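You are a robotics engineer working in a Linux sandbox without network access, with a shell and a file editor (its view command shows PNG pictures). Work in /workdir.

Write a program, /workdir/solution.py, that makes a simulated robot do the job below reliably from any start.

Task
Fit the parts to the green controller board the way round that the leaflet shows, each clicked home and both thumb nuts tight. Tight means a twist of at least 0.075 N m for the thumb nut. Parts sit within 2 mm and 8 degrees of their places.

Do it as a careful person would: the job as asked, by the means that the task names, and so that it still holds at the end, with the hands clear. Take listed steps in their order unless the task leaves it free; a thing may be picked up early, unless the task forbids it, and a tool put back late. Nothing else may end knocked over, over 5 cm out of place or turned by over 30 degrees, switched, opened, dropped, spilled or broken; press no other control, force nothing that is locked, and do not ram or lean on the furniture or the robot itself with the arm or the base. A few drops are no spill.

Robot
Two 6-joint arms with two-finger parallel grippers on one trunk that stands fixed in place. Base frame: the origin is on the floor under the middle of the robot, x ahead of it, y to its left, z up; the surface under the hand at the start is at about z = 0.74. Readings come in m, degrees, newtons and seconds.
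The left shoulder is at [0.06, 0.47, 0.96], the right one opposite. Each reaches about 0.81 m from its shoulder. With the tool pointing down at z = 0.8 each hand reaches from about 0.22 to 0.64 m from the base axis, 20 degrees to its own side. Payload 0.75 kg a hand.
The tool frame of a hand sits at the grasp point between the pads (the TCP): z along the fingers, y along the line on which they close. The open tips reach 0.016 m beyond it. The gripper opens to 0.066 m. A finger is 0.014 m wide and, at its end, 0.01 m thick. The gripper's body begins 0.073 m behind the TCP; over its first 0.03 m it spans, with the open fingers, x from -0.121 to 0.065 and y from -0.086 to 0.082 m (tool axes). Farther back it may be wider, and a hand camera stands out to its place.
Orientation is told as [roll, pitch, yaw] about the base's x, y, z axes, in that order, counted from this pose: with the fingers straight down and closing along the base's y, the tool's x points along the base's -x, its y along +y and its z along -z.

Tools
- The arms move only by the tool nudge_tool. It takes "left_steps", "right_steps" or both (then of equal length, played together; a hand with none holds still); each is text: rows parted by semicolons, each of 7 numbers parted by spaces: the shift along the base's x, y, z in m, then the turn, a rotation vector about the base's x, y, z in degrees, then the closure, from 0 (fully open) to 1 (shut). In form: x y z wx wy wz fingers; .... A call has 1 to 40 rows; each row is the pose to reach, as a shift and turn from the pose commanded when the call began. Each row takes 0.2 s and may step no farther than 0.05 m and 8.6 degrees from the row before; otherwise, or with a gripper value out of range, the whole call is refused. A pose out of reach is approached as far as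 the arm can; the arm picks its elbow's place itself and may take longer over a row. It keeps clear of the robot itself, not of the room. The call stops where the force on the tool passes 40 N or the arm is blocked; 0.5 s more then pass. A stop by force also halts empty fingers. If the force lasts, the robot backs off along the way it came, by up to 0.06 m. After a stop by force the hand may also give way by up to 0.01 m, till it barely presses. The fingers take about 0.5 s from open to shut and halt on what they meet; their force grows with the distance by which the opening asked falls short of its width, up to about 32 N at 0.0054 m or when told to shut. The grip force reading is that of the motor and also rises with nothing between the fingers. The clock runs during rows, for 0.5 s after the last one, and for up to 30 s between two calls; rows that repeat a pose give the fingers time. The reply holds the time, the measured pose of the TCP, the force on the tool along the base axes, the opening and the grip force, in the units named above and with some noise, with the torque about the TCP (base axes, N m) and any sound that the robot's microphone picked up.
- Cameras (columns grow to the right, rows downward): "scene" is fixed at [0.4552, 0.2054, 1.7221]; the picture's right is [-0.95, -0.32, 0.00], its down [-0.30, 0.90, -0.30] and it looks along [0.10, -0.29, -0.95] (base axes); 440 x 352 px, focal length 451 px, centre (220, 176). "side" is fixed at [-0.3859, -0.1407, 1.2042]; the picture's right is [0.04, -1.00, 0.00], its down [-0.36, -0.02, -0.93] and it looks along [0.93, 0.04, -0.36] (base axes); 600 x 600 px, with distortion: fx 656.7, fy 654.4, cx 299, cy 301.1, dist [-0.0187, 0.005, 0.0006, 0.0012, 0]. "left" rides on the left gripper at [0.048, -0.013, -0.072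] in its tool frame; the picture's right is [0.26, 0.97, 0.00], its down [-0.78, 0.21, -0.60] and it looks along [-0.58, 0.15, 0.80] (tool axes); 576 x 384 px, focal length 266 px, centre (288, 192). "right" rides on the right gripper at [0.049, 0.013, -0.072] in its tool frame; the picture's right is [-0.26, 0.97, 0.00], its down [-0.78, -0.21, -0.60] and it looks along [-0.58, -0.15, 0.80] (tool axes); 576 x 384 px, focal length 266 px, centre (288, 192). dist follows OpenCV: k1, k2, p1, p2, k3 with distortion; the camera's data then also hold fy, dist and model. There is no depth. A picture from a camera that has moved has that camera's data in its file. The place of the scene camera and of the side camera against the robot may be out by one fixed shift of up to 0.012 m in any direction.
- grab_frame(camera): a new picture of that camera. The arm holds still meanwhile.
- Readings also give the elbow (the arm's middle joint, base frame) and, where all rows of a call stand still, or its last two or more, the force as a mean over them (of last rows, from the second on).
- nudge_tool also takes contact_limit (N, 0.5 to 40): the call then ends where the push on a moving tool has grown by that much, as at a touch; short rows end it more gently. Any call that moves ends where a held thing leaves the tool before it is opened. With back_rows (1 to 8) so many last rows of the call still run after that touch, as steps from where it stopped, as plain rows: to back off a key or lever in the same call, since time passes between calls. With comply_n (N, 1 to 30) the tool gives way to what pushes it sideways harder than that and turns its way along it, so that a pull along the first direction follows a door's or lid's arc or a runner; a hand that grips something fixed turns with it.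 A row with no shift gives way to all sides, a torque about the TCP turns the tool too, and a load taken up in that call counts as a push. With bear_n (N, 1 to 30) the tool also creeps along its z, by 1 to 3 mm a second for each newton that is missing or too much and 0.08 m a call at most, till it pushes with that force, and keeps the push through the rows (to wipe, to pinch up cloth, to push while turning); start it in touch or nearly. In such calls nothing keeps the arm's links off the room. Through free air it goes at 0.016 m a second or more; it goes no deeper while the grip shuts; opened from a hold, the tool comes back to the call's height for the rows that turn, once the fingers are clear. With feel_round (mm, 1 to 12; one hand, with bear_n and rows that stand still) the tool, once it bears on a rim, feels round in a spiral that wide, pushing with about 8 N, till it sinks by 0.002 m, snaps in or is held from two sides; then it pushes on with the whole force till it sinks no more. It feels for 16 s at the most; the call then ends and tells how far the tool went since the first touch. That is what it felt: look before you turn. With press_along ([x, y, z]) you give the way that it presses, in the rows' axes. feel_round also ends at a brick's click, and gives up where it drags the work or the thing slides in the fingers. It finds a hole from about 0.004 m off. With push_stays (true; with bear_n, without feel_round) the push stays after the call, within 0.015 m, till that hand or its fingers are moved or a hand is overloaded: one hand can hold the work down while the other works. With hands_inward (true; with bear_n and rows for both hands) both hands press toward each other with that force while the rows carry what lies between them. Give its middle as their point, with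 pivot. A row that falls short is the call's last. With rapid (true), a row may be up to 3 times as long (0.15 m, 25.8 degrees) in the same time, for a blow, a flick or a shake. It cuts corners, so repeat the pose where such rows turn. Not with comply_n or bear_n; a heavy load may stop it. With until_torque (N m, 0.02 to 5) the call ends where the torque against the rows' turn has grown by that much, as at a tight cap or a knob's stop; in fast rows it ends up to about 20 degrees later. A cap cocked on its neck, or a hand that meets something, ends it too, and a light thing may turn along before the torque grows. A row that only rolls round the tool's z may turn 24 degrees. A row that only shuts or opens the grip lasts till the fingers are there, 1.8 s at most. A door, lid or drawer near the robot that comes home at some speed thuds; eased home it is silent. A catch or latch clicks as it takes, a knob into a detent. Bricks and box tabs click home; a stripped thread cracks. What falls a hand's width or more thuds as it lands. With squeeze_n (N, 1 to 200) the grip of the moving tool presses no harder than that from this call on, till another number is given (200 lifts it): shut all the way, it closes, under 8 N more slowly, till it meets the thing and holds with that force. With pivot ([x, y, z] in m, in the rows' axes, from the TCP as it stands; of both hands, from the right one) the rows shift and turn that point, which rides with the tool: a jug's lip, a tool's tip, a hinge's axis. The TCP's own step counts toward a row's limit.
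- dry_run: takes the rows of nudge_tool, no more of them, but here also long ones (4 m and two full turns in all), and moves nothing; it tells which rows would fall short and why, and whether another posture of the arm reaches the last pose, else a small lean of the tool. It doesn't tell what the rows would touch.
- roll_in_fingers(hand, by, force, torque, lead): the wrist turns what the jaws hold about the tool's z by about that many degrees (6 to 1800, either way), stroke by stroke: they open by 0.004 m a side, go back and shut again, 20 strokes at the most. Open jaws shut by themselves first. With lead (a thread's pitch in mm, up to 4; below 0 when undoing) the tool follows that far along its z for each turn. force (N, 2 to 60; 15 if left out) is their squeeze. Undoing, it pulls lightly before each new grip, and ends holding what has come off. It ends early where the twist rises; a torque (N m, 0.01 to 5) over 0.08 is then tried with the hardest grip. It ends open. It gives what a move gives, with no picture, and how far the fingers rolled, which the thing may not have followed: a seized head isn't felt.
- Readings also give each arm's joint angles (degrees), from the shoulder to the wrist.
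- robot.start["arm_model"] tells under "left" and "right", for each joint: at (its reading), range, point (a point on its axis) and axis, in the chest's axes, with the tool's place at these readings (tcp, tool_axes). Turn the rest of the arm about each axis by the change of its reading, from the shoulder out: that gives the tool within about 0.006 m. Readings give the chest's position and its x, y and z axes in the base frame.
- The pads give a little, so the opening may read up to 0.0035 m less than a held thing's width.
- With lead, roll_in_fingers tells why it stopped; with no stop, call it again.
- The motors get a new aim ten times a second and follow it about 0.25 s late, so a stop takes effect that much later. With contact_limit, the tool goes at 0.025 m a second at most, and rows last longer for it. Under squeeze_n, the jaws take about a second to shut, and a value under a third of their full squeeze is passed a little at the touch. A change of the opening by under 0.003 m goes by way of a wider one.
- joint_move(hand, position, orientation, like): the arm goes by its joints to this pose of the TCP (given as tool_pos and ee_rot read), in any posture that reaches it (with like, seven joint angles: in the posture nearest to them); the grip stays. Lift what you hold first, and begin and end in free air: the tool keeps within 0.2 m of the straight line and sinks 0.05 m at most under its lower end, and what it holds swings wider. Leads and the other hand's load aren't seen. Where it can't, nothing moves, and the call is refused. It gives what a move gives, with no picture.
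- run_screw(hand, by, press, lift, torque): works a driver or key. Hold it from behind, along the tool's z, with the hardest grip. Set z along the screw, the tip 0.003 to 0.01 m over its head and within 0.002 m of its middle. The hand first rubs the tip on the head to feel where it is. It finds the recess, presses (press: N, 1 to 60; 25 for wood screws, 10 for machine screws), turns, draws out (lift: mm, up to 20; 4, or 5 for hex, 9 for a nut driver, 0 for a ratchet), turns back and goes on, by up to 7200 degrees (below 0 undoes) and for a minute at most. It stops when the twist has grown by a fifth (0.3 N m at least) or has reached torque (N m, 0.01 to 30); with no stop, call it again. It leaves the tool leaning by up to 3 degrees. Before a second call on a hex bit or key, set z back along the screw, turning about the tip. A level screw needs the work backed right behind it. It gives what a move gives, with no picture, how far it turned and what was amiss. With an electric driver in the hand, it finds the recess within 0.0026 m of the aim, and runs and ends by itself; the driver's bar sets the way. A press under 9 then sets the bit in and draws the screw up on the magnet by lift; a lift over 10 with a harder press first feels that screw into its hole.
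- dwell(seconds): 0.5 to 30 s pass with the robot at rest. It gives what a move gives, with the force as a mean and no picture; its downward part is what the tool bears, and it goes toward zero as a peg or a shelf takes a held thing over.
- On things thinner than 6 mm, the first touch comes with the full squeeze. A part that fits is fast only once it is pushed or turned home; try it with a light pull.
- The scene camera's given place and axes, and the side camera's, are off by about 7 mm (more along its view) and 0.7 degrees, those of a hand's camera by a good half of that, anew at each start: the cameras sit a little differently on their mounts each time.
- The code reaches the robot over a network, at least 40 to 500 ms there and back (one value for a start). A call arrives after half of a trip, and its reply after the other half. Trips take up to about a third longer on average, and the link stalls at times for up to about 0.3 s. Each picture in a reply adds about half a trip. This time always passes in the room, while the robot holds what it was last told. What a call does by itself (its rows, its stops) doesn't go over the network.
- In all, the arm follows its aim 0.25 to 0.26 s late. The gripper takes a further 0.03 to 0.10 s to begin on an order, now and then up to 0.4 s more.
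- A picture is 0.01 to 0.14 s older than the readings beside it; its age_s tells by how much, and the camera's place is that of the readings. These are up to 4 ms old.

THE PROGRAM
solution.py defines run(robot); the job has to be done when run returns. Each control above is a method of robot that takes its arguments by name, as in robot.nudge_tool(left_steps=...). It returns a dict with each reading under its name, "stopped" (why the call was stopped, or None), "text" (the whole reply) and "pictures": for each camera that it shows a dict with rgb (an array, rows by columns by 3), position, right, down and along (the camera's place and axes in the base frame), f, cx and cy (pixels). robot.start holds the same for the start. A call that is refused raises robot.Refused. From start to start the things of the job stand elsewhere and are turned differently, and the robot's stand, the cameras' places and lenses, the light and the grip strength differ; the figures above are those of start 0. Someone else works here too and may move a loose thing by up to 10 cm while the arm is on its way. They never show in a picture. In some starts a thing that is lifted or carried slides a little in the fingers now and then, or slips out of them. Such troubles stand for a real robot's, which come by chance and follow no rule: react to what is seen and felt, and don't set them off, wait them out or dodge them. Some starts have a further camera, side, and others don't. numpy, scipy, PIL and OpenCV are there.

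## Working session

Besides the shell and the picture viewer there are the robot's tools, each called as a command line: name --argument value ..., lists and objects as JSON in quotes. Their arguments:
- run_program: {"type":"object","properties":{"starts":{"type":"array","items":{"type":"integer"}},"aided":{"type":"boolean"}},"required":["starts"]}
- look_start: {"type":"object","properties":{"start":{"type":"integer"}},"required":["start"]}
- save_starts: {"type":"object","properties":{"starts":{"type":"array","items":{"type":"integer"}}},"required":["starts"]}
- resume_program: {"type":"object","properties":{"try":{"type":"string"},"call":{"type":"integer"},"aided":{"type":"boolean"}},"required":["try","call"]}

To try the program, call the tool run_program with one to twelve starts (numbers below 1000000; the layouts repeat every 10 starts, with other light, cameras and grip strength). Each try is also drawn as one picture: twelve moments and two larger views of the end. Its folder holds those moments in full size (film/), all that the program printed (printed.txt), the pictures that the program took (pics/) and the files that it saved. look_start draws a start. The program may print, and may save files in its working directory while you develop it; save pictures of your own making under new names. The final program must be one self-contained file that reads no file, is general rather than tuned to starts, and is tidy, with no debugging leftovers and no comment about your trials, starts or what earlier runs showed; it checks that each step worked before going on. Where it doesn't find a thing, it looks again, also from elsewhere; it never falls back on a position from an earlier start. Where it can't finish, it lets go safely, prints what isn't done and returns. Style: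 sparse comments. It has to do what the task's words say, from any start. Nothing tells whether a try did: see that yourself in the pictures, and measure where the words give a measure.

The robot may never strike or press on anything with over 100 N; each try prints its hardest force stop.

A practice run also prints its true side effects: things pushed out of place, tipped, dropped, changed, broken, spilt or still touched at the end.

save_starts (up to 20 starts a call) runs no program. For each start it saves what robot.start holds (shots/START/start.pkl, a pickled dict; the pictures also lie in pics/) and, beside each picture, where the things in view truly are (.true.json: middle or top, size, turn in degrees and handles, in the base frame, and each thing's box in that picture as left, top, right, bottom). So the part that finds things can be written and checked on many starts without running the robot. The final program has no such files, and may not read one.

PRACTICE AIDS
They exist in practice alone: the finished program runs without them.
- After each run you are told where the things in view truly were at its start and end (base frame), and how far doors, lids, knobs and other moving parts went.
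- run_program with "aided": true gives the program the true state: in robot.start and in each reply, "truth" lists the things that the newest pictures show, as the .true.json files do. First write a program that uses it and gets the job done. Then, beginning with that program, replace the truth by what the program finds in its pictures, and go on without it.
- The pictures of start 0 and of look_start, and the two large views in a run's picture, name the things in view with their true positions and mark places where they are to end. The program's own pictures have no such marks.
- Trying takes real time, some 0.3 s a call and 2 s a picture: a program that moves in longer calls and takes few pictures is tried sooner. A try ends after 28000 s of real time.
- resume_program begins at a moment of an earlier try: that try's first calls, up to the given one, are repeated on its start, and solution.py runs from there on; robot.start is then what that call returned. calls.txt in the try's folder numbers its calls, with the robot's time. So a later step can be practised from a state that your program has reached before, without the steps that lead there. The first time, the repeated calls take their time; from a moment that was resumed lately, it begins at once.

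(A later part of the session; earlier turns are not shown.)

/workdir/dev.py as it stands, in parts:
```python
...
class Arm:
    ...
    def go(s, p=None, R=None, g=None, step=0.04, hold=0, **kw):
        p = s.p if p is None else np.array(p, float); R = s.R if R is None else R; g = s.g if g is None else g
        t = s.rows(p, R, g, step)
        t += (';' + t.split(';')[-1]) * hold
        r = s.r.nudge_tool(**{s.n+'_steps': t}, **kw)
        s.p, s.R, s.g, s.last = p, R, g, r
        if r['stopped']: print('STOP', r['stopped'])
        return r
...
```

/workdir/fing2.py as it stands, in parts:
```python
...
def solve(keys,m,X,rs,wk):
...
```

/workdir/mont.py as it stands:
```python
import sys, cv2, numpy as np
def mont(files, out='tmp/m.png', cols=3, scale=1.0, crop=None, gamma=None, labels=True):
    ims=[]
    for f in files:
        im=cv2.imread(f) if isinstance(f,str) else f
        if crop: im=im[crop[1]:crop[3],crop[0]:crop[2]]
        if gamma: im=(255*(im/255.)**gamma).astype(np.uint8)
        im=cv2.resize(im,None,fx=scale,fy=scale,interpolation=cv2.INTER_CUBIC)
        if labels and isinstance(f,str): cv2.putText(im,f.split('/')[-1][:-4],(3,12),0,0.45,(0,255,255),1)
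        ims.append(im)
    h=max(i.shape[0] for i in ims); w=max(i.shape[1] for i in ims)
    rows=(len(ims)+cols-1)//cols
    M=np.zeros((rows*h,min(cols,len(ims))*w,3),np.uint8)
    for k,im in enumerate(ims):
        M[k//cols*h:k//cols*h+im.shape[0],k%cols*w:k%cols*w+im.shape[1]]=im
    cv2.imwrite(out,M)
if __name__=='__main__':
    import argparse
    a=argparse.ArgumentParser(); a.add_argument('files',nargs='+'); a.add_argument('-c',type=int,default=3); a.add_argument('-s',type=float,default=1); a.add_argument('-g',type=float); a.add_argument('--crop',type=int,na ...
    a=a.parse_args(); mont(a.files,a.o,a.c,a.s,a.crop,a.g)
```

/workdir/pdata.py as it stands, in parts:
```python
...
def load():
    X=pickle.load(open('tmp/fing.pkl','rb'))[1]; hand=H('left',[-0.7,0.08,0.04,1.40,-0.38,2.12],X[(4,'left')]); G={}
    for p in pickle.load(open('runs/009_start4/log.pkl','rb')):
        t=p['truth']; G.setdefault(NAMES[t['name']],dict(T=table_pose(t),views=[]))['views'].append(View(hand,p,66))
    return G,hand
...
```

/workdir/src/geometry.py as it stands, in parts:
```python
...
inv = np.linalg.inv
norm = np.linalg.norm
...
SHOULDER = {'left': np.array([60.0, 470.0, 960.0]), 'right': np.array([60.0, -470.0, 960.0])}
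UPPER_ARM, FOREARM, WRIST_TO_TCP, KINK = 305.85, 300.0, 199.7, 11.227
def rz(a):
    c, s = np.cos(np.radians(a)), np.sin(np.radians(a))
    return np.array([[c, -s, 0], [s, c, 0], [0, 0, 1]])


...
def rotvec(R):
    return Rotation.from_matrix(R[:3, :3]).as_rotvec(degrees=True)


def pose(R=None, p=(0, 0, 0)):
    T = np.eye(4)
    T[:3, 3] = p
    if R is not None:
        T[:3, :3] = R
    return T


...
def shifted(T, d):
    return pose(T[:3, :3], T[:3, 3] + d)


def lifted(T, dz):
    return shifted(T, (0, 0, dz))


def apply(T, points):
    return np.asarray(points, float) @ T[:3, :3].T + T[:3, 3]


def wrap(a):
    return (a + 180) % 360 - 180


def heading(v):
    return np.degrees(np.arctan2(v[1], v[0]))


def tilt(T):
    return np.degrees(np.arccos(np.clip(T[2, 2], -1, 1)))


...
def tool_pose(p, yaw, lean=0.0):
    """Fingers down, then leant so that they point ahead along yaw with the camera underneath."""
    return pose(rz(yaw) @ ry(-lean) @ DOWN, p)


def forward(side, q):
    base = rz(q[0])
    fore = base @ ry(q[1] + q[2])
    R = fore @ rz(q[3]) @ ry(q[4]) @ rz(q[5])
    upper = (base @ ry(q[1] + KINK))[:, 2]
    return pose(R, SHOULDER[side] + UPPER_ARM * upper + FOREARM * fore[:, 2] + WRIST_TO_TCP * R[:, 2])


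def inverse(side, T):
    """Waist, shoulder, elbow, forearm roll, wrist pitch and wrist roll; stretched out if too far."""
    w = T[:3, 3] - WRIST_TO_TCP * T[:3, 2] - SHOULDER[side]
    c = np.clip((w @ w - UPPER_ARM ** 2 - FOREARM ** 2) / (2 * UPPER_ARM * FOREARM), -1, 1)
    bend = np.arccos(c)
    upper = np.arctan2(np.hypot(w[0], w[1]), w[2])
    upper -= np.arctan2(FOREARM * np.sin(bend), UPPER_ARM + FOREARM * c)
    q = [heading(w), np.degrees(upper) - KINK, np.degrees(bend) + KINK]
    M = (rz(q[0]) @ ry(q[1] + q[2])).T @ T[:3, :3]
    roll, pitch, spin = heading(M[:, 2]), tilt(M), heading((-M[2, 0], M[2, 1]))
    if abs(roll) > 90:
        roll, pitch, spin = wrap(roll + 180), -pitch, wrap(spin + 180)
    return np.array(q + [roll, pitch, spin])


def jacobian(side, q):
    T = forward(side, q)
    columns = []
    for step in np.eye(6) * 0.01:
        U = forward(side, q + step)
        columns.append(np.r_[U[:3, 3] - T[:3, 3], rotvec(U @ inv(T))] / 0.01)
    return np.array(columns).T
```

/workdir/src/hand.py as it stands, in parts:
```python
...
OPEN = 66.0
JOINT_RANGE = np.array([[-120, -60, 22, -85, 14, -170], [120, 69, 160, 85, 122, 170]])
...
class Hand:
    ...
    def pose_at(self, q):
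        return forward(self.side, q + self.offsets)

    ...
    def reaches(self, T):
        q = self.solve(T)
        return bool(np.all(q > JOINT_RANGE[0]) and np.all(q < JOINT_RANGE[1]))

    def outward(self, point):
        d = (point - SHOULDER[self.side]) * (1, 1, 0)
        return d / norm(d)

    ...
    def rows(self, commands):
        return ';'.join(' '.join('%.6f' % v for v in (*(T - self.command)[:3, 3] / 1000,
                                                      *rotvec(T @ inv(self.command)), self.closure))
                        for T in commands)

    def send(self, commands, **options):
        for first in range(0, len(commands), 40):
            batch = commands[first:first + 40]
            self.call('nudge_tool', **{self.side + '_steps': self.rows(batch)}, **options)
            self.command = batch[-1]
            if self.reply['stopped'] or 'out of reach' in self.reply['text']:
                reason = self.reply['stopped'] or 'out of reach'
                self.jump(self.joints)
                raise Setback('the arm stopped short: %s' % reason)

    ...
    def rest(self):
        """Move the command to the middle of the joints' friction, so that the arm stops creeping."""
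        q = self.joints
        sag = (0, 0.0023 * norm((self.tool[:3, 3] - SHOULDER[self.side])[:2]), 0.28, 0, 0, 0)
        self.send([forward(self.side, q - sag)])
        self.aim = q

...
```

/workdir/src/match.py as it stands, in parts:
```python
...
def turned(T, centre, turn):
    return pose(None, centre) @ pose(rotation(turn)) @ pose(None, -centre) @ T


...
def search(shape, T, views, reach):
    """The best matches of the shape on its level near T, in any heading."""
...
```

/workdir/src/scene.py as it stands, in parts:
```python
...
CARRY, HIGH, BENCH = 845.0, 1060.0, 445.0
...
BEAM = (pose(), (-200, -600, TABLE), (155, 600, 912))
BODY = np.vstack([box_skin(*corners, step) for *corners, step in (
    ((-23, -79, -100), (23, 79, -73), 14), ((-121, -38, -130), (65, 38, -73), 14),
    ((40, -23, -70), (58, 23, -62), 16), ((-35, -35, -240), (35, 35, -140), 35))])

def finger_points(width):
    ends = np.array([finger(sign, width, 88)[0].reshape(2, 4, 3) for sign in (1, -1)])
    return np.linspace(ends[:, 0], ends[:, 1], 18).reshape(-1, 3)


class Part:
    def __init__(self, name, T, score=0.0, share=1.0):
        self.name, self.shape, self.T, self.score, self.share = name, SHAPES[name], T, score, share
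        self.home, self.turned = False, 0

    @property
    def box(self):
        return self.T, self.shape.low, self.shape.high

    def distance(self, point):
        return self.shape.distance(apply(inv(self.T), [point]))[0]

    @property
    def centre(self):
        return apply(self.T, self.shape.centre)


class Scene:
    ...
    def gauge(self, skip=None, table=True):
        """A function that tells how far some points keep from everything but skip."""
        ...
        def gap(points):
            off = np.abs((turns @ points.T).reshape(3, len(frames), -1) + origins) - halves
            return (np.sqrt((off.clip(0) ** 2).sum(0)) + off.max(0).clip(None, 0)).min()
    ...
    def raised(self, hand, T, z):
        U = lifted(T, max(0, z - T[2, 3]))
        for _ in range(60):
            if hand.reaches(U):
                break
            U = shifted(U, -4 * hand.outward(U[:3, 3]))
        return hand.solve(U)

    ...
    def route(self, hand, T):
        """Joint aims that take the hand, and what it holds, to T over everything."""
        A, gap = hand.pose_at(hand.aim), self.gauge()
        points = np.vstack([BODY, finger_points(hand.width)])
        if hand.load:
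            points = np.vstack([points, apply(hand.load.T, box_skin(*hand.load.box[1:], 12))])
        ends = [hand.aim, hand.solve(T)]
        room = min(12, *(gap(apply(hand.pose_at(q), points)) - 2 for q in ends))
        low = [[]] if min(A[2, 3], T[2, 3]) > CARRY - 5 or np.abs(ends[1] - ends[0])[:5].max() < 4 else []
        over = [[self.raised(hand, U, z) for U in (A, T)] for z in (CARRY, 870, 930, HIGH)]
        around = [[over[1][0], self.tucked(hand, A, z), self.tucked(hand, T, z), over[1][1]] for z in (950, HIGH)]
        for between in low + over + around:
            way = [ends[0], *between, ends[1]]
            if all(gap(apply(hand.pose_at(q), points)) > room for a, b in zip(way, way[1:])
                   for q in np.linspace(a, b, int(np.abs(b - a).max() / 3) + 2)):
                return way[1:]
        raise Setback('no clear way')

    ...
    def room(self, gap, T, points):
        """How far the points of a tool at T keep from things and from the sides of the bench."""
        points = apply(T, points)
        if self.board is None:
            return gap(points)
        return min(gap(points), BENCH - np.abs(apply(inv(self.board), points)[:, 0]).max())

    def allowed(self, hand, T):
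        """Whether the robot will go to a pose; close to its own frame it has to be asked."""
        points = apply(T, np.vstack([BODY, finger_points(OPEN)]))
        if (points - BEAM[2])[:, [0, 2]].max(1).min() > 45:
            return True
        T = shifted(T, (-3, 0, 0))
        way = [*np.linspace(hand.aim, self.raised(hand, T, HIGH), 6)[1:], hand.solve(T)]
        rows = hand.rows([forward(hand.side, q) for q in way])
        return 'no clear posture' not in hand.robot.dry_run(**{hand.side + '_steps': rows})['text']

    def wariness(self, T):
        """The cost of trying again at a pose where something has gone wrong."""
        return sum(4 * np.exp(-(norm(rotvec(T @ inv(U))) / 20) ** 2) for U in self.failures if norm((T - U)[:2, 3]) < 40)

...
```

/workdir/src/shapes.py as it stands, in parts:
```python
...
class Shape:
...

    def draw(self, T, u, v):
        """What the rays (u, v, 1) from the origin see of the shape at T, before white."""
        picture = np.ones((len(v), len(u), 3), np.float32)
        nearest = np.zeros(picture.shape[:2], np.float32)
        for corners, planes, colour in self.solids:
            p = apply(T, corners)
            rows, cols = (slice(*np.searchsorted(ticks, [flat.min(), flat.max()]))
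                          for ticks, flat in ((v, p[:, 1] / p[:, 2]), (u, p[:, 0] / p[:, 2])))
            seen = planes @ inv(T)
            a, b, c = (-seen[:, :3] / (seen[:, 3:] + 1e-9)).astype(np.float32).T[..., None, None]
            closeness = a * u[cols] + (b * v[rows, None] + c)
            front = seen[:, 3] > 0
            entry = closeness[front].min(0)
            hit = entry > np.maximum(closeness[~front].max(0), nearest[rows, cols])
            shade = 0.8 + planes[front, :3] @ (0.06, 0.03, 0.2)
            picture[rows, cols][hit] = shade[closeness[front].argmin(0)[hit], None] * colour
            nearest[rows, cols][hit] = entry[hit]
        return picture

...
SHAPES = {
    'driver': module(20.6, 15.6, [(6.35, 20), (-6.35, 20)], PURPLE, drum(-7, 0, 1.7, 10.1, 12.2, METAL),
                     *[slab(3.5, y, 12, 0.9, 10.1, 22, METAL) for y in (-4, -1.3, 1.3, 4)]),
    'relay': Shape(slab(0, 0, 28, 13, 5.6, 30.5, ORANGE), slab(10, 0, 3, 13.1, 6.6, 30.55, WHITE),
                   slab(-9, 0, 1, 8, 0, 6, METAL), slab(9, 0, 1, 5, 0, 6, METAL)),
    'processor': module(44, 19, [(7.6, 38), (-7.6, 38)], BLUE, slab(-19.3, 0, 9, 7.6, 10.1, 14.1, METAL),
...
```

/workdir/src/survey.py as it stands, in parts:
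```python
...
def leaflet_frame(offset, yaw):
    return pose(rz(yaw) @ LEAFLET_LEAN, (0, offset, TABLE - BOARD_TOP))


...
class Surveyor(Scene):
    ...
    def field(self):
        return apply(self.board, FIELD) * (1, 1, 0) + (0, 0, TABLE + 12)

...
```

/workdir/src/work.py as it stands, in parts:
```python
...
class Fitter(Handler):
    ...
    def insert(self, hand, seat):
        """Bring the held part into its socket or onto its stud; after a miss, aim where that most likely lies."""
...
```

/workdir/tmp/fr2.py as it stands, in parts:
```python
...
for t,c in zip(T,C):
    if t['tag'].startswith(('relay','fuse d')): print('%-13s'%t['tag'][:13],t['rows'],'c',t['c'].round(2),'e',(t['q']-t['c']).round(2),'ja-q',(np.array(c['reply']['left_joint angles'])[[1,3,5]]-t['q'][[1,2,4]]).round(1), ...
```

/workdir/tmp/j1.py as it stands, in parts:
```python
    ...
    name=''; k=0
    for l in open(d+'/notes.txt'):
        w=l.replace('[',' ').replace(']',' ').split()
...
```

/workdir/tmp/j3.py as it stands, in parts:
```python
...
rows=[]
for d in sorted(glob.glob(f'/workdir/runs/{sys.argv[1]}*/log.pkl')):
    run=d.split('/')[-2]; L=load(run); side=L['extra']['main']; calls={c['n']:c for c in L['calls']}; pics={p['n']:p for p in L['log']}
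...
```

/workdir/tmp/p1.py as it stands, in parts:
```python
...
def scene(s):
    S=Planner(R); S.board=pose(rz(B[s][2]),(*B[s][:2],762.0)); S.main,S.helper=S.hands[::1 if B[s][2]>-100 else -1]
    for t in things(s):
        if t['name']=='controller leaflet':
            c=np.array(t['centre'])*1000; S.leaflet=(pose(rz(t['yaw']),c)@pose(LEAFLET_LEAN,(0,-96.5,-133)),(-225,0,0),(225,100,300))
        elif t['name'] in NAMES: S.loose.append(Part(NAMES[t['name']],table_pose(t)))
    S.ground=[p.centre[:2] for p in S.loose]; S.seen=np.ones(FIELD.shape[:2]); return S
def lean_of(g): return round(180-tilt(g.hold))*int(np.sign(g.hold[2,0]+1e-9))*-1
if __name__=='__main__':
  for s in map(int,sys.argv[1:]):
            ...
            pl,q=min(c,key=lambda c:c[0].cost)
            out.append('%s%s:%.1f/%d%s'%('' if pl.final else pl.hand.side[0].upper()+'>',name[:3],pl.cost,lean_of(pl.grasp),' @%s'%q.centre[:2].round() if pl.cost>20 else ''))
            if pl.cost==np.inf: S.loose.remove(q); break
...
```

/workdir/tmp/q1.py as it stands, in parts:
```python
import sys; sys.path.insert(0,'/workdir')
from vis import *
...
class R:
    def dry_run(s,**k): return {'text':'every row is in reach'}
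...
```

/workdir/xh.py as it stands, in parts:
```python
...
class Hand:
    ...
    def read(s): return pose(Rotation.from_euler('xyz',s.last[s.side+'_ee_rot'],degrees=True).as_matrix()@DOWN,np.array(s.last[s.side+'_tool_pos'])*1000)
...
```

```bash
cd /workdir; cat > tmp/q2.py <<'E'
import sys,glob,re; sys.path.insert(0,'/workdir')
from vis import *
rows=[]
for d in sorted(glob.glob(f'/workdir/runs/{sys.argv[1]}*')):
    try: L=pickle.load(open(d+'/log.pkl','rb'))
    except Exception: continue
    C={c['n']:c for c in L['calls']}; prev=0
    for l in open(d+'/notes.txt'):
        w=l.replace('[',' ').replace(']',' ').split()
        if len(w)<2: continue
        n=int(w[0])
        if w[1] in('down','over','centre') and n in C:
            c=C[n]; side=[k[:-6] for k in c['args'] if k.endswith('_steps')][0]
            q=c['reply'][side+'_joint angles']; e=np.array(w[2:5],float)
            h=Hand.__new__(Hand); h.side=side; h.reply=c['reply']; j=h.joints
            k=sum(1 for m in range(prev+1,n+1) if m in C and C[m]['name']=='nudge_tool')
            rows.append((j[2],j[1],norm(e[:2]),abs(e[2]),k,w[1]=='over'))
        prev=n
R=np.array(rows)
for a,b in((20,32),(32,36),(36,40),(40,44),(44,48),(48,55),(55,65),(65,80),(80,100),(100,160)):
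    m=(R[:,0]>=a)&(R[:,0]<b)
    if m.any(): print(a,b,m.sum(),'lat',np.percentile(R[m,2],[50,90,100]),'z',np.percentile(R[m,3],[50,90,100]),'calls',R[m,4].mean().round(1),'sh',R[m,1].mean().round())
E
python tmp/q2.py 029
```

```text
32 36 2 lat [0.37 0.43 0.45] z [0.15 0.19 0.2 ] calls 6.5 sh 64.0
36 40 7 lat [0.76 1.84 2.98] z [0.9  3.24 4.2 ] calls 6.9 sh 67.0
40 44 15 lat [0.63 1.25 2.69] z [1.   2.08 4.3 ] calls 6.3 sh 64.0
44 48 37 lat [0.61 1.1  1.17] z [0.8  1.74 2.4 ] calls 6.9 sh 60.0
48 55 41 lat [0.61 0.94 1.35] z [0.5 1.2 2. ] calls 5.6 sh 58.0
55 65 33 lat [0.61 0.93 1.08] z [0.4 1.1 1.9] calls 7.3 sh 51.0
65 80 43 lat [0.5  0.94 1.06] z [0.4  1.16 1.5 ] calls 5.5 sh 47.0
80 100 61 lat [0.58 0.94 1.24] z [0.4 1.2 1.6] calls 6.0 sh 37.0
100 160 69 lat [0.54 1.17 1.7 ] z [0.3 0.9 1.2] calls 6.0 sh 26.0
```

```bash
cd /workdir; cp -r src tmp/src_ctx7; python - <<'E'
import re
def sub(f,a,b):
    s=open(f).read(); assert s.count(a)==1,(f,a,s.count(a)); open(f,'w').write(s.replace(a,b))
g='src/geometry.py'
sub(g,"""    return pose(T[:3, :3], T[:3, 3] + d)
""","""    return pose(None, d) @ T
""")
s=open(g).read(); i=s.index('def inverse('); j=s.index('def jacobian')
s=s[:i]+'''def inverse(side, T):
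    """Waist, shoulder, elbow, forearm roll, wrist pitch and wrist roll for each pose; stretched out if too far."""
    x, y, z = (T[..., :3, 3] - WRIST_TO_TCP * T[..., :3, 2] - SHOULDER[side]).reshape(-1, 3).T
    c = np.clip((x * x + y * y + z * z - UPPER_ARM ** 2 - FOREARM ** 2) / (2 * UPPER_ARM * FOREARM), -1, 1)
    waist, bend = np.arctan2(y, x), np.arccos(c)
    upper = np.arctan2(np.hypot(x, y), z) - np.arctan2(FOREARM * np.sin(bend), UPPER_ARM + FOREARM * c)
    fore = Rotation.from_euler('ZY', np.array([waist, upper + bend]).T).as_matrix()
    M = (fore.transpose(0, 2, 1) @ T.reshape(-1, 4, 4)[:, :3, :3]).transpose(1, 2, 0)
    roll, pitch, spin = heading(M[:, 2]), tilt(M), heading((-M[2, 0], M[2, 1]))
    wrist = np.where(np.abs(roll) > 90, [wrap(roll + 180), -pitch, wrap(spin + 180)], [roll, pitch, spin])
    q = np.vstack([np.degrees([waist, upper, bend]), wrist]).T + (0, -KINK, KINK, 0, 0, 0)
    return q.reshape(*T.shape[:-2], 6)


'''+s[j:]
open(g,'w').write(s)
h='src/hand.py'
sub(h,"""        return bool(np.all(q > JOINT_RANGE[0]) and np.all(q < JOINT_RANGE[1]))
""","""        return ((q > JOINT_RANGE[0]) & (q < JOINT_RANGE[1])).all(-1)
""")
sub(h,"""        return ';'.join(' '.join('%.6f' % v for v in (*(T - self.command)[:3, 3] / 1000,
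                                                      *rotvec(T @ inv(self.command)), self.closure))
                        for T in commands)
""","""        return [np.r_[(T - self.command)[:3, 3] / 1000, rotvec(T @ inv(self.command)), self.closure] for T in commands]

    def steps(self, rows):
        return {self.side + '_steps': ';'.join(' '.join('%.6f' % v for v in row) for row in rows)}

    def passes(self, aims):
        \"\"\"Whether the robot would go through these joint aims without meeting its own frame.\"\"\"
        way = [q for a, b in zip([self.aim] + aims, aims) for q in np.linspace(a, b, 40 // len(aims) + 1)[1:]]
        rows = self.rows([forward(self.side, q) for q in way])
        for before, row in zip(rows, rows[1:]):
            if norm(row[3:6] - before[3:6]) > 180:
                row[3:6] *= 1 - 360 / norm(row[3:6])
        return not re.search('body|no clear posture', self.robot.dry_run(**self.steps(rows))['text'])
""")
sub(h,"**{self.side + '_steps': self.rows(batch)}, **options","**self.steps(self.rows(batch)), **options")
sub(h,"""        self.send([forward(self.side, q - sag)])
""","""        self.send([forward(self.side, a) for a in np.linspace(inverse(self.side, self.command), q - sag, 4)[1:]])
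""")
c='src/scene.py'
sub(c,"""            if all(gap(apply(hand.pose_at(q), points)) > room for a, b in zip(way, way[1:])
                   for q in np.linspace(a, b, int(np.abs(b - a).max() / 3) + 2)):
                return way[1:]
""","""            poses = [hand.pose_at(q) for a, b in zip(way, way[1:]) for q in np.linspace(a, b, int(max(abs(b - a)) / 3) + 2)]
            if all(gap(apply(U, points)) > room for U in poses):
                if not any(map(near_beam, poses)) or hand.passes(way[1:]):
                    return way[1:]
""")
s=open(c).read(); i=s.index('    def allowed('); j=s.index('    def wariness')
s=s[:i]+'''    def allowed(self, hand, T):
        """Whether the robot will come down on a pose; close to its own frame it has to be asked."""
        return not near_beam(T) or hand.passes([self.raised(hand, shifted(T, (-6, 0, 0)), z) for z in (HIGH, 930, CARRY, 0)])

'''+s[j:]
open(c,'w').write(s)
sub(c,"""class Part:
""","""def near_beam(T):
    return (apply(T, np.vstack([BODY, finger_points(OPEN)])) - BEAM[2])[:, [0, 2]].max(1).min() < 45


class Part:
""")
sub(c,"def finger_points(width):","@lru_cache(1000)\ndef finger_points(width):")
E
python - <<'E'
import sys; sys.path.insert(0,'/workdir/src')
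import importlib.util, numpy as np, time
import geometry as g
sp=importlib.util.spec_from_file_location('o','/workdir/tmp/src_ctx7/geometry.py'); o=importlib.util.module_from_spec(sp); sp.loader.exec_module(o)
Ts=np.array([g.forward('left',np.random.uniform([-100,-40,25,-170,-100,-170],[100,60,150,170,120,170])) for _ in range(500)])
a=np.array([o.inverse('left',T) for T in Ts]); print(abs(a-g.inverse('left',Ts)).max(), abs(a[0]-g.inverse('left',Ts[0])).max(), g.inverse('left',Ts.reshape(5,100,4,4)).shape)
for f in (o,g):
    t=time.time(); [f.inverse('left',T) for T in Ts]; print((time.time()-t)/500*1e6)
t=time.time(); g.inverse('left',np.tile(Ts,(200,1,1))); print(time.time()-t)
E
```

```text
2.5795754421409356e-12 6.394884621840902e-14 (5, 100, 6)
64.39638137817383
121.57726287841797
0.28093695640563965
```

```bash
cd /workdir; cat > src/plan.py <<'E'
from survey import *

# For each kind of part: the heights between which it is gripped, how far it goes in,
# and the height and opening at which the fingertips can press it home.
Fit = namedtuple('Fit', 'tips top depth face straddle')
FITS = {'driver': Fit(13.2, 22, 6, 22, 0), 'relay': Fit(15, 26, 7, 31, 0), 'processor': Fit(6.3, 10.9, 6, 11.1, 0),
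        'radio': Fit(6.3, 10.1, 6, 10.1, 11), 'display': Fit(6.3, 10.1, 6, 10.1, 27), 'nut': Fit(6.5, 13, 2, 13, 0),
        'wide terminal': Fit(11, 21, 8, 23, 0), 'narrow terminal': Fit(11, 21, 8, 23, 0),
        'fuse': Fit(12.5, 22, 10, 22, 0), 'knob': Fit(5, 15, 12, 17, 0)}
PAD = np.array([(x, 0, 15.6 - up) for up in np.arange(0, 16, 0.5) for x in np.arange(-7, 12, 0.2)
                if -1.5 - 0.36 * up <= x <= 8.2 + 0.2 * up])
LEANS = (3, *range(-48, 55, 6))
Grasp = namedtuple('Grasp', 'hold width cost')
Choice = namedtuple('Choice', 'cost grasp place')
Plan = namedtuple('Plan', 'cost hand grasp start goal final')
cost_of = attrgetter('cost')


def lean_of(hold):
    """The lean of the tool at which a part that it holds so is upright."""
    return heading((-hold[2, 2], -hold[2, 0]))


def gripped(name):
    """The corners of the solids that lie between the pads."""
    return np.vstack([corners for corners, *_ in SHAPES[name].solids
                      if corners[:, 2].max() > FITS[name].tips and corners[:, 2].min() < FITS[name].top])


def pads_at(yaw, lean, point, span):
    """The tool's pose with its tips at the point's height and the lowest span of its pads centred on it."""
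    pad = apply(tool_pose((0, 0, 0), 0, lean), PAD)
    low = pad[:, 2].min()
    return tool_pose(point - rz(yaw) @ (pad[pad[:, 2] < low + span, 0].mean(), 0, low), yaw, lean)


@lru_cache(None)
def grasps(name):
    """Poses of the tool in the part's frame, with the pads flat on two opposite faces."""
    fit, corners, found = FITS[name], gripped(name), []
    middle = np.r_[(corners.max(0) + corners.min(0))[:2] / 2, fit.tips]
    for yaw, lean in product(range(0, SHAPES[name].period or 1, 90), LEANS):
        hold, width = pads_at(yaw, lean, middle, fit.top - fit.tips), np.ptp((corners @ rz(yaw))[:, 1])
        if name == 'nut' and 0 <= lean <= 6:
            hold = shifted(hold, 1.3 * hold[:3, 0])  # nearer to the axis about which the wrist rolls
        if width < 50:
            by_ends = fit.top < 11 and yaw % 180 > 0
            found.append(Grasp(hold, width, (lean / 25) ** 2 + by_ends * (width / 20) ** 2))
    return found


def makeshift_grasps(part):
    """Grasps of a fallen part's main solid, with the pads closing level along one of its axes."""
    body, found = apply(part.T, part.shape.solids[0][0]), []
    middle = body.mean(0)
    tips = max(middle[2] - 5, apply(part.T, part.shape.corners)[:, 2].min() + 2)
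    turns = range(0, 360, 90) if part.shape.period else range(0, 360, 10)
    for axis, lean in product([part.T[:3, :3] @ rz(turn)[0] for turn in turns], LEANS):
        yaw = heading(axis) - 90
        width = np.ptp((body @ rz(yaw))[:, 1])
        if abs(axis[2]) < (0.7 if part.shape.period else 0.1) and width < 50:
            hold = inv(part.T) @ pads_at(yaw, lean, np.r_[middle[:2], tips], 8)
            found.append(Grasp(hold, width, (lean / 35) ** 2 + (axis[2] / 0.2) ** 2 + (width / 20) ** 2))
    return found


def presses(name):
    fit, shape = FITS[name], SHAPES[name]
    middle = np.array([2 * (name == 'driver'), 0, fit.face])
    return [Grasp(pads_at(yaw, lean, middle, 0.4), fit.straddle, (lean / 20) ** 2)
            for yaw, lean in product(range(0, shape.period or 1, 180 if fit.straddle else 90), LEANS)]


def letting_go(shape, grasp):
    """A pose in which to let go of a part over a level, as upright and as low as the gripper allows."""
    upright, choices = lean_of(grasp.hold), []
    for lean in np.unique(np.clip(upright, -np.arange(30, 91, 5), np.arange(30, 91, 5))):
        tool = tool_pose((0, 0, 0), 0, lean)
        T = tool @ inv(grasp.hold)
        foot = apply(T, shape.corners)[:, 2].min()
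        floor = min(foot, apply(tool, BODY)[:, 2].min() - 7, apply(tool, finger_points(grasp.width))[:, 2].min() - 1.5)
        if foot - floor < 25:
            choices.append(Choice(((upright - lean) / 15) ** 2 + (foot - floor) / 4, grasp,
                                  shifted(T, -np.r_[apply(T, shape.centre)[:2], floor])))
    return min(choices, key=cost_of, default=Choice(np.inf, grasp, pose()))


def strain(hand, T):
    """How awkward it is for the arm to come down on each pose; infinite if it can't."""
    _, _, elbow, _, pitch, roll = hand.solve(T).T
    cost = ((49 - elbow).clip(0) / 9) ** 2 + ((30 - pitch).clip(0) / 10) ** 2 + (roll / 300) ** 2
    return np.where(hand.reaches(T) & hand.reaches(lifted(T, 35)), cost, np.inf)


class Planner(Surveyor):
    def hindrance(self, gap, T, width):
        """How tight or doubtful it is for the tool to come down on a pose; infinite if it would touch something."""
        fingers, body = (min(self.room(gap, lifted(T, height), points) for height in (0, 15, 35))
                         for points in (finger_points(width + 8), BODY))
        return (2.5 / fingers) ** 2 + (12 / body) ** 2 + self.wariness(T) if fingers > 1 and body > 4 else np.inf

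    def choose(self, hand, gap, shape, place, grasp, skews=(0,)):
        """The cost of a grasp on a part at a place, which may count as turned by its symmetry or by a skew."""
        turns, skews = np.array(list(product(shape.alike, skews))).T
        places = np.array([turned(place @ pose(rz(turn)), apply(place, shape.centre), (0, 0, skew))
                           for turn, skew in zip(turns, skews)])
        costs = strain(hand, places @ grasp.hold) + (skews / 7) ** 2 + grasp.cost
        best = Choice(np.inf, grasp, place)
        for i in np.argsort(costs):
            if costs[i] + 0.5 < best.cost:
                cost = costs[i] + self.hindrance(gap, places[i] @ grasp.hold, grasp.width + abs(skews[i]) / 2)
                if cost < best.cost and self.allowed(hand, places[i] @ grasp.hold):
                    best = Choice(cost, grasp, places[i])
        return best

    def fits(self, part, seat):
        """The cost of each grasp at the seat. The flatter the camera sees the part, the less exactly."""
        gap, choices = self.gauge(part), []
        for grasp in grasps(part.name):
            fit, lean = self.choose(self.main, gap, part.shape, seat, grasp), lean_of(grasp.hold)
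            more = (lean / 4) ** 4 if part.name == 'nut' else np.tan(np.radians(27 + lean)) ** 2
            choices.append(fit._replace(cost=fit.cost + more))
        return choices

    def picks(self, hand, part):
        """The cost of each grasp for moving a part on the table; the pads will square a narrow part."""
        gap, shape = self.gauge(part), part.shape
        if part.fallen:
            shape = copy(shape)
            shape.period = 360
            return [self.choose(hand, gap, shape, part.T, grasp) for grasp in makeshift_grasps(part)]
        return [self.choose(hand, gap, shape, part.T, grasp,
                            (0,) if not shape.period else range(-30, 31, 10) if grasp.width < 22 else (-10, 0, 10))
                for grasp in grasps(part.name)]

    def plan(self, part, seat):
        """The easiest next move of a part: to its seat, or first to a free spot on the table."""
        gap, fits = self.gauge(part), self.fits(part, seat)
        best = Plan(np.inf, self.main, None, None, None, False)
        for fit in sorted(fits, key=cost_of):
            if fit.cost < best.cost and not part.fallen:
                pick = self.choose(self.main, gap, part.shape, part.T, fit.grasp._replace(cost=fit.cost))
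                best = min(best, Plan(pick.cost, self.main, fit.grasp, pick.place, fit.place, True), key=cost_of)
        for hand, toll in ((self.main, 5), (self.helper, 9)):
            if min(fits, key=cost_of).cost + toll < best.cost:
                staged = self.staging(part, hand, self.picks(hand, part), fits)
                best = min(best, staged._replace(cost=staged.cost + toll), key=cost_of)
        return best

    def spots(self, part):
        """Free places that are surely on the table, each with a cost."""
        corners = apply(self.board, [(x, y, 0) for x in (-115, 115) for y in (-75, 75)])[:, :2]
        hull, gap = ConvexHull(np.vstack([corners, *self.ground])).equations, self.gauge(part, table=False)
        for spot in self.field()[::12, ::12][self.seen[::12, ::12] > 0.5] * (1, 1, 0) + (0, 0, TABLE):
            free = gap(spot[None] + (0, 0, 5)) - part.shape.radius * (2 if part.fallen else 1)
            if free > 10 and (hull[:, :2] @ spot[:2] + hull[:, 2]).max() < 0 and spot[0] > BEAM[2][0] + 130:
                yield spot, (30 if part.fallen else 10) / free + norm(spot - part.centre) / 500

    def staging(self, part, hand, picks, fits):
        """The best way for a hand to leave a part on the table, where the main hand can take it up for a fit."""
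        best = Plan(np.inf, hand, None, None, None, False)
        picks = [(pick, letting_go(part.shape, pick.grasp)) for pick in picks if pick.cost < np.inf]
        picks = sorted(picks, key=lambda pair: pair[0].cost + pair[1].cost)[:30]
        fits = [(fit, pose(rz(turn)) @ fit.grasp.hold) for fit in sorted(fits, key=cost_of)[:12]
                for turn in range(0, 360, part.shape.period or 45)]
        spots = [(pose(rz(yaw), spot), cost) for spot, cost in self.spots(part) for yaw in range(0, 360, 20)]
        if not picks or not spots:
            return best
        places, bounds = map(np.array, zip(*spots))
        firsts = np.array([pick.cost + end.cost + strain(hand, places @ end.place @ pick.grasp.hold)
                           for pick, end in picks])
        seconds = np.array([fit.cost + strain(self.main, places @ hold) for fit, hold in fits])
        bounds += firsts.min(0) + seconds.min(0)
        gap = self.gauge(part)
        for i in np.argsort(bounds)[:400]:
            if bounds[i] + 0.7 < best.cost:
                (pick, end), (fit, hold) = picks[firsts[:, i].argmin()], fits[seconds[:, i].argmin()]
                A, B = places[i] @ end.place @ pick.grasp.hold, places[i] @ hold
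                cost = bounds[i] + self.hindrance(gap, A, pick.grasp.width) + self.hindrance(gap, B, fit.grasp.width)
                if cost < best.cost and self.allowed(hand, A) and self.allowed(self.main, B):
                    best = Plan(cost, hand, pick.grasp, pick.place, places[i] @ end.place, False)
        return best
E
python - <<'E'
def sub(f,a,b):
    s=open(f).read(); assert s.count(a)==1,(f,a,s.count(a)); open(f,'w').write(s.replace(a,b))
sub('src/shapes.py',"""    def draw(self, T, u, v):""","""    @property
    def alike(self):
        return range(0, 360, self.period or 20)

    def draw(self, T, u, v):""")
sub('src/scene.py',"""    def distance(self, point):""","""    @property
    def fallen(self):
        return tilt(self.T) > 1 or self.T[2, 3] > TABLE + 8

    def distance(self, point):""")
sub('tmp/p1.py',"def lean_of(g): return round(180-tilt(g.hold))*int(np.sign(g.hold[2,0]+1e-9))*-1\n","")
sub('tmp/p1.py',"lean_of(pl.grasp)","lean_of(pl.grasp.hold) if pl.grasp else 0")
sub('tmp/p1.py',"    S.ground=","    if S.leaflet is None: S.leaflet=(S.board@leaflet_frame(90,0),(-225,0,0),(225,100,300))\n    S.ground=")
E
python tmp/p1.py 0 1 2 3 4 5 6 7 8 9
```

```text
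0 12s dri:2.1/-24 dri:1.6/0 R>dri:8.1/29 dri:0.8/-12 rel:0.5/-6 rel:0.8/-6 L>pro:25.0/48 @[626.  21.] pro:1.0/-6 rad:0.6/-6 dis:0.8/0 nut:0.5/0 R>nut:10.6/42 nut:0.5/0 wid:0.7/3 nar:0.5/-6 R>fus:8.7/36 fus:0.5/-6 kno:0.7/-6 4
1 16s dri:1.4/-18 dri:1.4/12 L>dri:12.5/36 dri:0.6/3 rel:0.4/-6 R>rel:inf/0 @[ 445. -166.] pro:1.0/-6 R>rad:16.7/36 rad:1.0/6 dis:0.7/-6 nut:1.1/0 R>nut:10.5/42 nut:0.4/0 L>wid:10.5/12 wid:0.6/3 nar:0.4/-6 fus:0.4/-6 kno:0.7/-6 4
2 18s dri:0.6/-12 dri:5.4/29 R>dri:11.4/42 dri:0.6/-6 rel:0.5/-6 rel:0.6/-6 L>pro:15.4/29 pro:0.6/0 rad:0.7/-6 dis:0.7/-6 R>nut:7.3/24 nut:0.5/0 R>nut:9.8/36 nut:0.5/0 wid:0.5/-6 nar:0.5/-6 fus:2.3/-29 kno:0.8/0 17
3 12s dri:0.7/-6 dri:2.8/-24 L>dri:10.3/0 dri:0.5/-6 rel:0.7/0 R>rel:9.6/-36 rel:0.6/-6 R>pro:inf/0 @[651. -75.] rad:1.1/-6 dis:0.6/-6 nut:0.5/0 nut:0.8/0 wid:0.8/-6 nar:0.5/-6 fus:0.5/-6 kno:1.4/-18 63
4 6s dri:0.6/-6 dri:0.6/-6 dri:0.7/-6 rel:1.0/-12 L>rel:10.3/42 rel:1.9/-24 pro:0.8/-6 rad:0.7/-6 dis:0.7/0 nut:0.6/0 nut:1.0/3 wid:0.6/-6 nar:0.5/-6 fus:0.5/-6 kno:0.6/-6 72
5 10s dri:0.6/-6 dri:0.7/-6 dri:0.8/-6 rel:2.8/-24 L>rel:6.9/6 rel:1.8/-24 pro:0.7/-6 rad:0.8/-6 dis:0.7/0 nut:0.6/0 L>nut:7.0/12 nut:1.0/3 wid:0.5/-6 nar:0.4/-6 fus:0.4/-6 kno:0.6/-6 73
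6 22s dri:7.5/-36 L>dri:12.6/12 dri:3.9/24 L>dri:13.6/36 dri:1.4/-12 rel:0.5/-6 rel:0.7/-6 R>pro:11.1/12 pro:4.8/29 rad:1.3/-12 L>dis:16.3/42 dis:0.6/-6 R>nut:7.6/18 nut:0.8/3 L>nut:10.7/12 nut:0.5/0 R>wid:9.8/12 wid:4.6/29 R>nar:7.8/24 nar:1.2/-18 fus:0.7/-12 kno:0.7/-6 76
7 8s dri:0.6/-6 dri:0.7/-6 dri:0.7/-6 rel:0.7/-6 rel:1.7/-24 pro:0.6/-6 rad:0.7/-6 dis:0.8/0 nut:0.6/0 L>nut:8.5/29 nut:0.9/3 wid:0.5/-6 nar:0.6/-6 fus:0.4/-6 kno:0.6/-6 95
8 9s dri:2.0/-24 dri:5.3/29 R>dri:13.0/42 dri:0.4/-6 rel:0.5/-6 rel:0.8/-6 R>pro:22.2/42 @[ 663. -128.] pro:0.8/3 L>rad:10.8/6 rad:0.7/-6 dis:0.6/-6 nut:0.5/0 nut:0.5/0 wid:0.8/-12 R>nar:10.4/42 nar:0.6/3 fus:0.6/-6 kno:0.8/-6 95
9 7s dri:1.1/-18 dri:0.8/-6 L>dri:10.7/18 dri:0.5/0 rel:0.5/-6 rel:3.4/-24 L>pro:18.1/29 pro:1.4/12 rad:0.9/-6 L>dis:11.3/18 dis:0.8/-6 nut:0.5/0 nut:0.5/0 wid:1.7/12 nar:0.7/6 fus:0.4/-6 kno:0.8/0 98
```

```bash
cd /workdir; python - <<'E'
import re
s=open('tmp/p1.py').read()
s=re.sub(r"B=\{.*\}\n","B={0:(513,-227,-135),1:(513,-227,-135),2:(513,-227,-135),3:(477.6,-191.4,-135),4:(523,202.8,-90),5:(523,202.8,-90),6:(583.7,-156,-135),7:(523,202.8,-90),8:(513,-227,-135),9:(548,-191,-135)}\n",s)
open('tmp/p1.py','w').write(s)
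E
cat > tmp/q3.py <<'E'
import sys; sys.path.insert(0,'/workdir/tmp')
from p1 import *
for s in range(10):
  S=scene(s)
  for p in S.loose:
    d=[norm((p.centre-SHOULDER[h.side])[:2]) for h in S.hands]
    if min(d)<640: continue
    print(s,p.name,p.centre[:2].round(),'dist',np.round(d),'yaw-radial',[round(wrap(heading(p.T[:3,0])-heading(h.outward(p.centre)))) for h in S.hands],end=' ')
    gap=S.gauge(p); out=[]
    for h in S.hands:
        for sk in (0,10,-10,20,-20,30,-30,40,-40):
            c=[(S.choose(h,gap,p.shape,p.T,g,(sk,)).cost-(sk/7)**2,lean_of(g.hold),g.width) for g in grasps(p.name)]
            out.append((min(c)[0]+(sk/7)**2,h.side[0],sk,*min(c)))
    print(' '.join('%s sk%d c%.0f l%d w%.0f;'%o[1:] for o in sorted(out)[:3] if o[0]<1e5))
E
python tmp/q3.py
```

```text
0 driver [532.   9.] dist [660. 672.] yaw-radial [106, 17] l sk0 c1 l24 w12; r sk0 c2 l29 w9; l sk-10 c1 l24 w12;
0 processor [626.  21.] dist [722. 749.] yaw-radial [96, 17] l sk-10 c12 l48 w46; l sk0 c15 l48 w46; l sk-20 c10 l48 w46;
0 fuse [582. -10.] dist [709. 696.] yaw-radial [-99, 177] r sk0 c2 l36 w12; l sk0 c3 l42 w14; r sk10 c2 l36 w12;
0 nut [561.  48.] dist [655. 721.] yaw-radial [109, 23] l sk0 c1 l24 w17; l sk-10 c1 l24 w17; l sk10 c1 l24 w17;
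1 driver [568.  33.] dist [670. 715.] yaw-radial [-60, -146] l sk0 c2 l-29 w12; l sk-10 c2 l29 w12; l sk10 c3 l36 w12;
1 radio [629. -66.] dist [782. 698.] yaw-radial [-69, -147] r sk-10 c4 l36 w17; r sk-20 c3 l36 w17; r sk-30 c3 l36 w17;
2 driver [ 674. -132.] dist [860. 701.] yaw-radial [135, 62] r sk0 c5 l42 w12; r sk10 c4 l42 w12; r sk20 c3 l36 w12;
2 driver [599. -89.] dist [777. 660.] yaw-radial [30, -51] r sk0 c2 l36 w12; r sk-10 c2 l29 w12; r sk10 c2 l36 w9;
2 nut [550. -36.] dist [704. 655.] yaw-radial [112, 24] r sk0 c1 l24 w17; r sk-10 c1 l24 w17; r sk10 c1 l24 w17;
2 nut [579.   8.] dist [695. 706.] yaw-radial [-94, -179] l sk0 c3 l36 w17; r sk0 c3 l42 w17; l sk-10 c2 l36 w17;
3 driver [516.   2.] dist [653. 656.] yaw-radial [-126, 142] l sk0 c2 l29 w12; r sk0 c2 l29 w9; l sk10 c1 l24 w12;
3 processor [651. -75.] dist [804. 711.] yaw-radial [129, 52] r sk20 c11 l42 w46; r sk30 c11 l42 w46; r sk-40 c5 l42 w19;
6 driver [646. 133.] dist [676. 841.] yaw-radial [149, 73] l sk0 c2 l36 w9; l sk10 c2 l29 w9; l sk-10 c3 l42 w9;
6 display [584.  74.] dist [657. 755.] yaw-radial [-60, -143] l sk10 c3 l42 w34; l sk20 c2 l29 w34; l sk30 c2 l29 w34;
6 nut [533. -33.] dist [690. 644.] yaw-radial [169, 79] r sk0 c1 l18 w17; l sk0 c3 l36 w17; r sk-10 c1 l24 w17;
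8 driver [608. -99.] dist [790. 662.] yaw-radial [-108, 172] r sk0 c1 l24 w9; r sk10 c1 l24 w9; r sk-10 c1 l24 w9;
8 driver [559. -29.] dist [706. 666.] yaw-radial [31, -55] r sk0 c2 l36 w12; r sk-10 c2 l29 w12; r sk10 c4 l42 w9;
8 driver [641. -60.] dist [786. 711.] yaw-radial [49, -28] r sk10 c4 l42 w9; r sk20 c4 l42 w9; r sk30 c4 l42 w9;
8 processor [ 663. -128.] dist [849. 693.] yaw-radial [23, -52] r sk-10 c12 l42 w46; r sk20 c7 l42 w19; r sk-20 c8 l36 w46;
8 narrow terminal [575.  16.] dist [687. 708.] yaw-radial [16, -68] l sk0 c2 l36 w15; r sk0 c4 l42 w10; l sk-10 c2 l36 w15;
9 relay [564. -58.] dist [730. 651.] yaw-radial [-71, -156] l sk-10 c6 l48 w28; l sk-20 c6 l48 w28; r sk30 c4 l36 w13;
9 processor [613.  89.] dist [672. 786.] yaw-radial [-93, -173] l sk0 c7 l29 w46; l sk-10 c7 l29 w46; l sk10 c7 l29 w46;
9 display [513.  16.] dist [641. 664.] yaw-radial [177, 85] l sk0 c1 l18 w34; l sk10 c1 l18 w34; l sk-10 c1 l18 w34;
```

```bash
cd /workdir; for s in 40 42 43 48 49; do grep -A14 "plan processor.*False" runs/029_start$s/notes.txt | grep -E "plan|width|hand|set down|inspect|down" | awk '{$1="";print}' | tr '\n' ';' | cut -c1-520; echo; done
```

```text
 plan processor left False 20 48 [624.9 18.0 747.0]; down [-0.2 -0.7 2.0] 0.00; width 0.80 -0.48; hand 255 0.54 -1.60; hand 326 0.57 0.40; set down [0.9 -1.2 1.2]; inspect processor 731 0.76 [1.7 -1.4 0.6]; plan processor right True 2.30 18 [507.9 -67.6 747.0]; down [-0.2 -0.4 1.9] 0.00; width 0.80 0.05; hand 486 0.62 -0.00;

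 plan processor left False 12 18 [566.7 91.0 747.0]; down [0.5 -0.4 2.4] -0.37; width 0.50 0.35; hand 472 0.64 -0.80; hand 442 0.53 -0.10; set down [0.1 -0.7 -1.4]; inspect processor 527 0.77 [0.3 -2.1 0.7]; plan processor right True 0.40 3.00 [419.5 -9.6 747.0]; down [0.5 1.0 1.0] -0.34; width -1.10 0.13; hand 518 0.69 -0.20;

 plan processor right False 21 42 [646.3 -73.9 747.0]; down [-0.0 0.2 -0.8] 0.50; width 2.10 0.76; hand 22 0.36 0.30; SETBACK the arm stopped short: stopped in row 15 (right hand): the held thing left the tool; the commanded pose is now the measured one; inspect processor 130 0.30 [3.8 3.5 -175.9]; inspect processor 312 0.39 [0.5 -3.1 -168.5]; plan processor right True 1.50 0.00 [357.0 -124.0 747.0]; inspect processor 159 0.26 [-1.7 -0.4 179.3];

 plan processor right False 21 42 [660.0 -130.8 747.0]; down [0.6 -1.0 0.8] 0.34; width -0.90 0.35; hand 116 0.45 -1.30; hand 138 0.47 0.40; set down [-0.0 -0.0 -1.0]; inspect processor 509 0.58 [2.6 0.1 4.1]; plan processor right True 0.47 3.00 [404.2 -135.3 747.0]; down [1.2 0.3 0.4] 0.42; width -1.20 0.45; hand 483 0.63 0.20;

 plan processor left False 13 30 [616.6 85.2 747.0]; down [1.2 -0.4 0.1] 0.07; width 1.10 0.53; hand 486 0.59 -1.00; hand 373 0.56 1.20; set down [1.1 -0.3 -0.7]; inspect processor 735 0.79 [1.2 1.9 -0.2]; plan processor left False 13 18 [548.7 69.1 747.0]; down [0.9 -1.0 0.3] 0.36; width 0.90 0.25; hand 501 0.63 -0.40; hand 483 0.60 -0.40; set down [-0.9 0.6 -1.5]; inspect processor 574 0.74 [-1.0 0.8 -0.1]; plan processor right True 0.93 18 [447.0 -30.5 747.0]; down [-0.7 0.4 -0.2] -0.09; width -0.90 -0.43; hand 
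```

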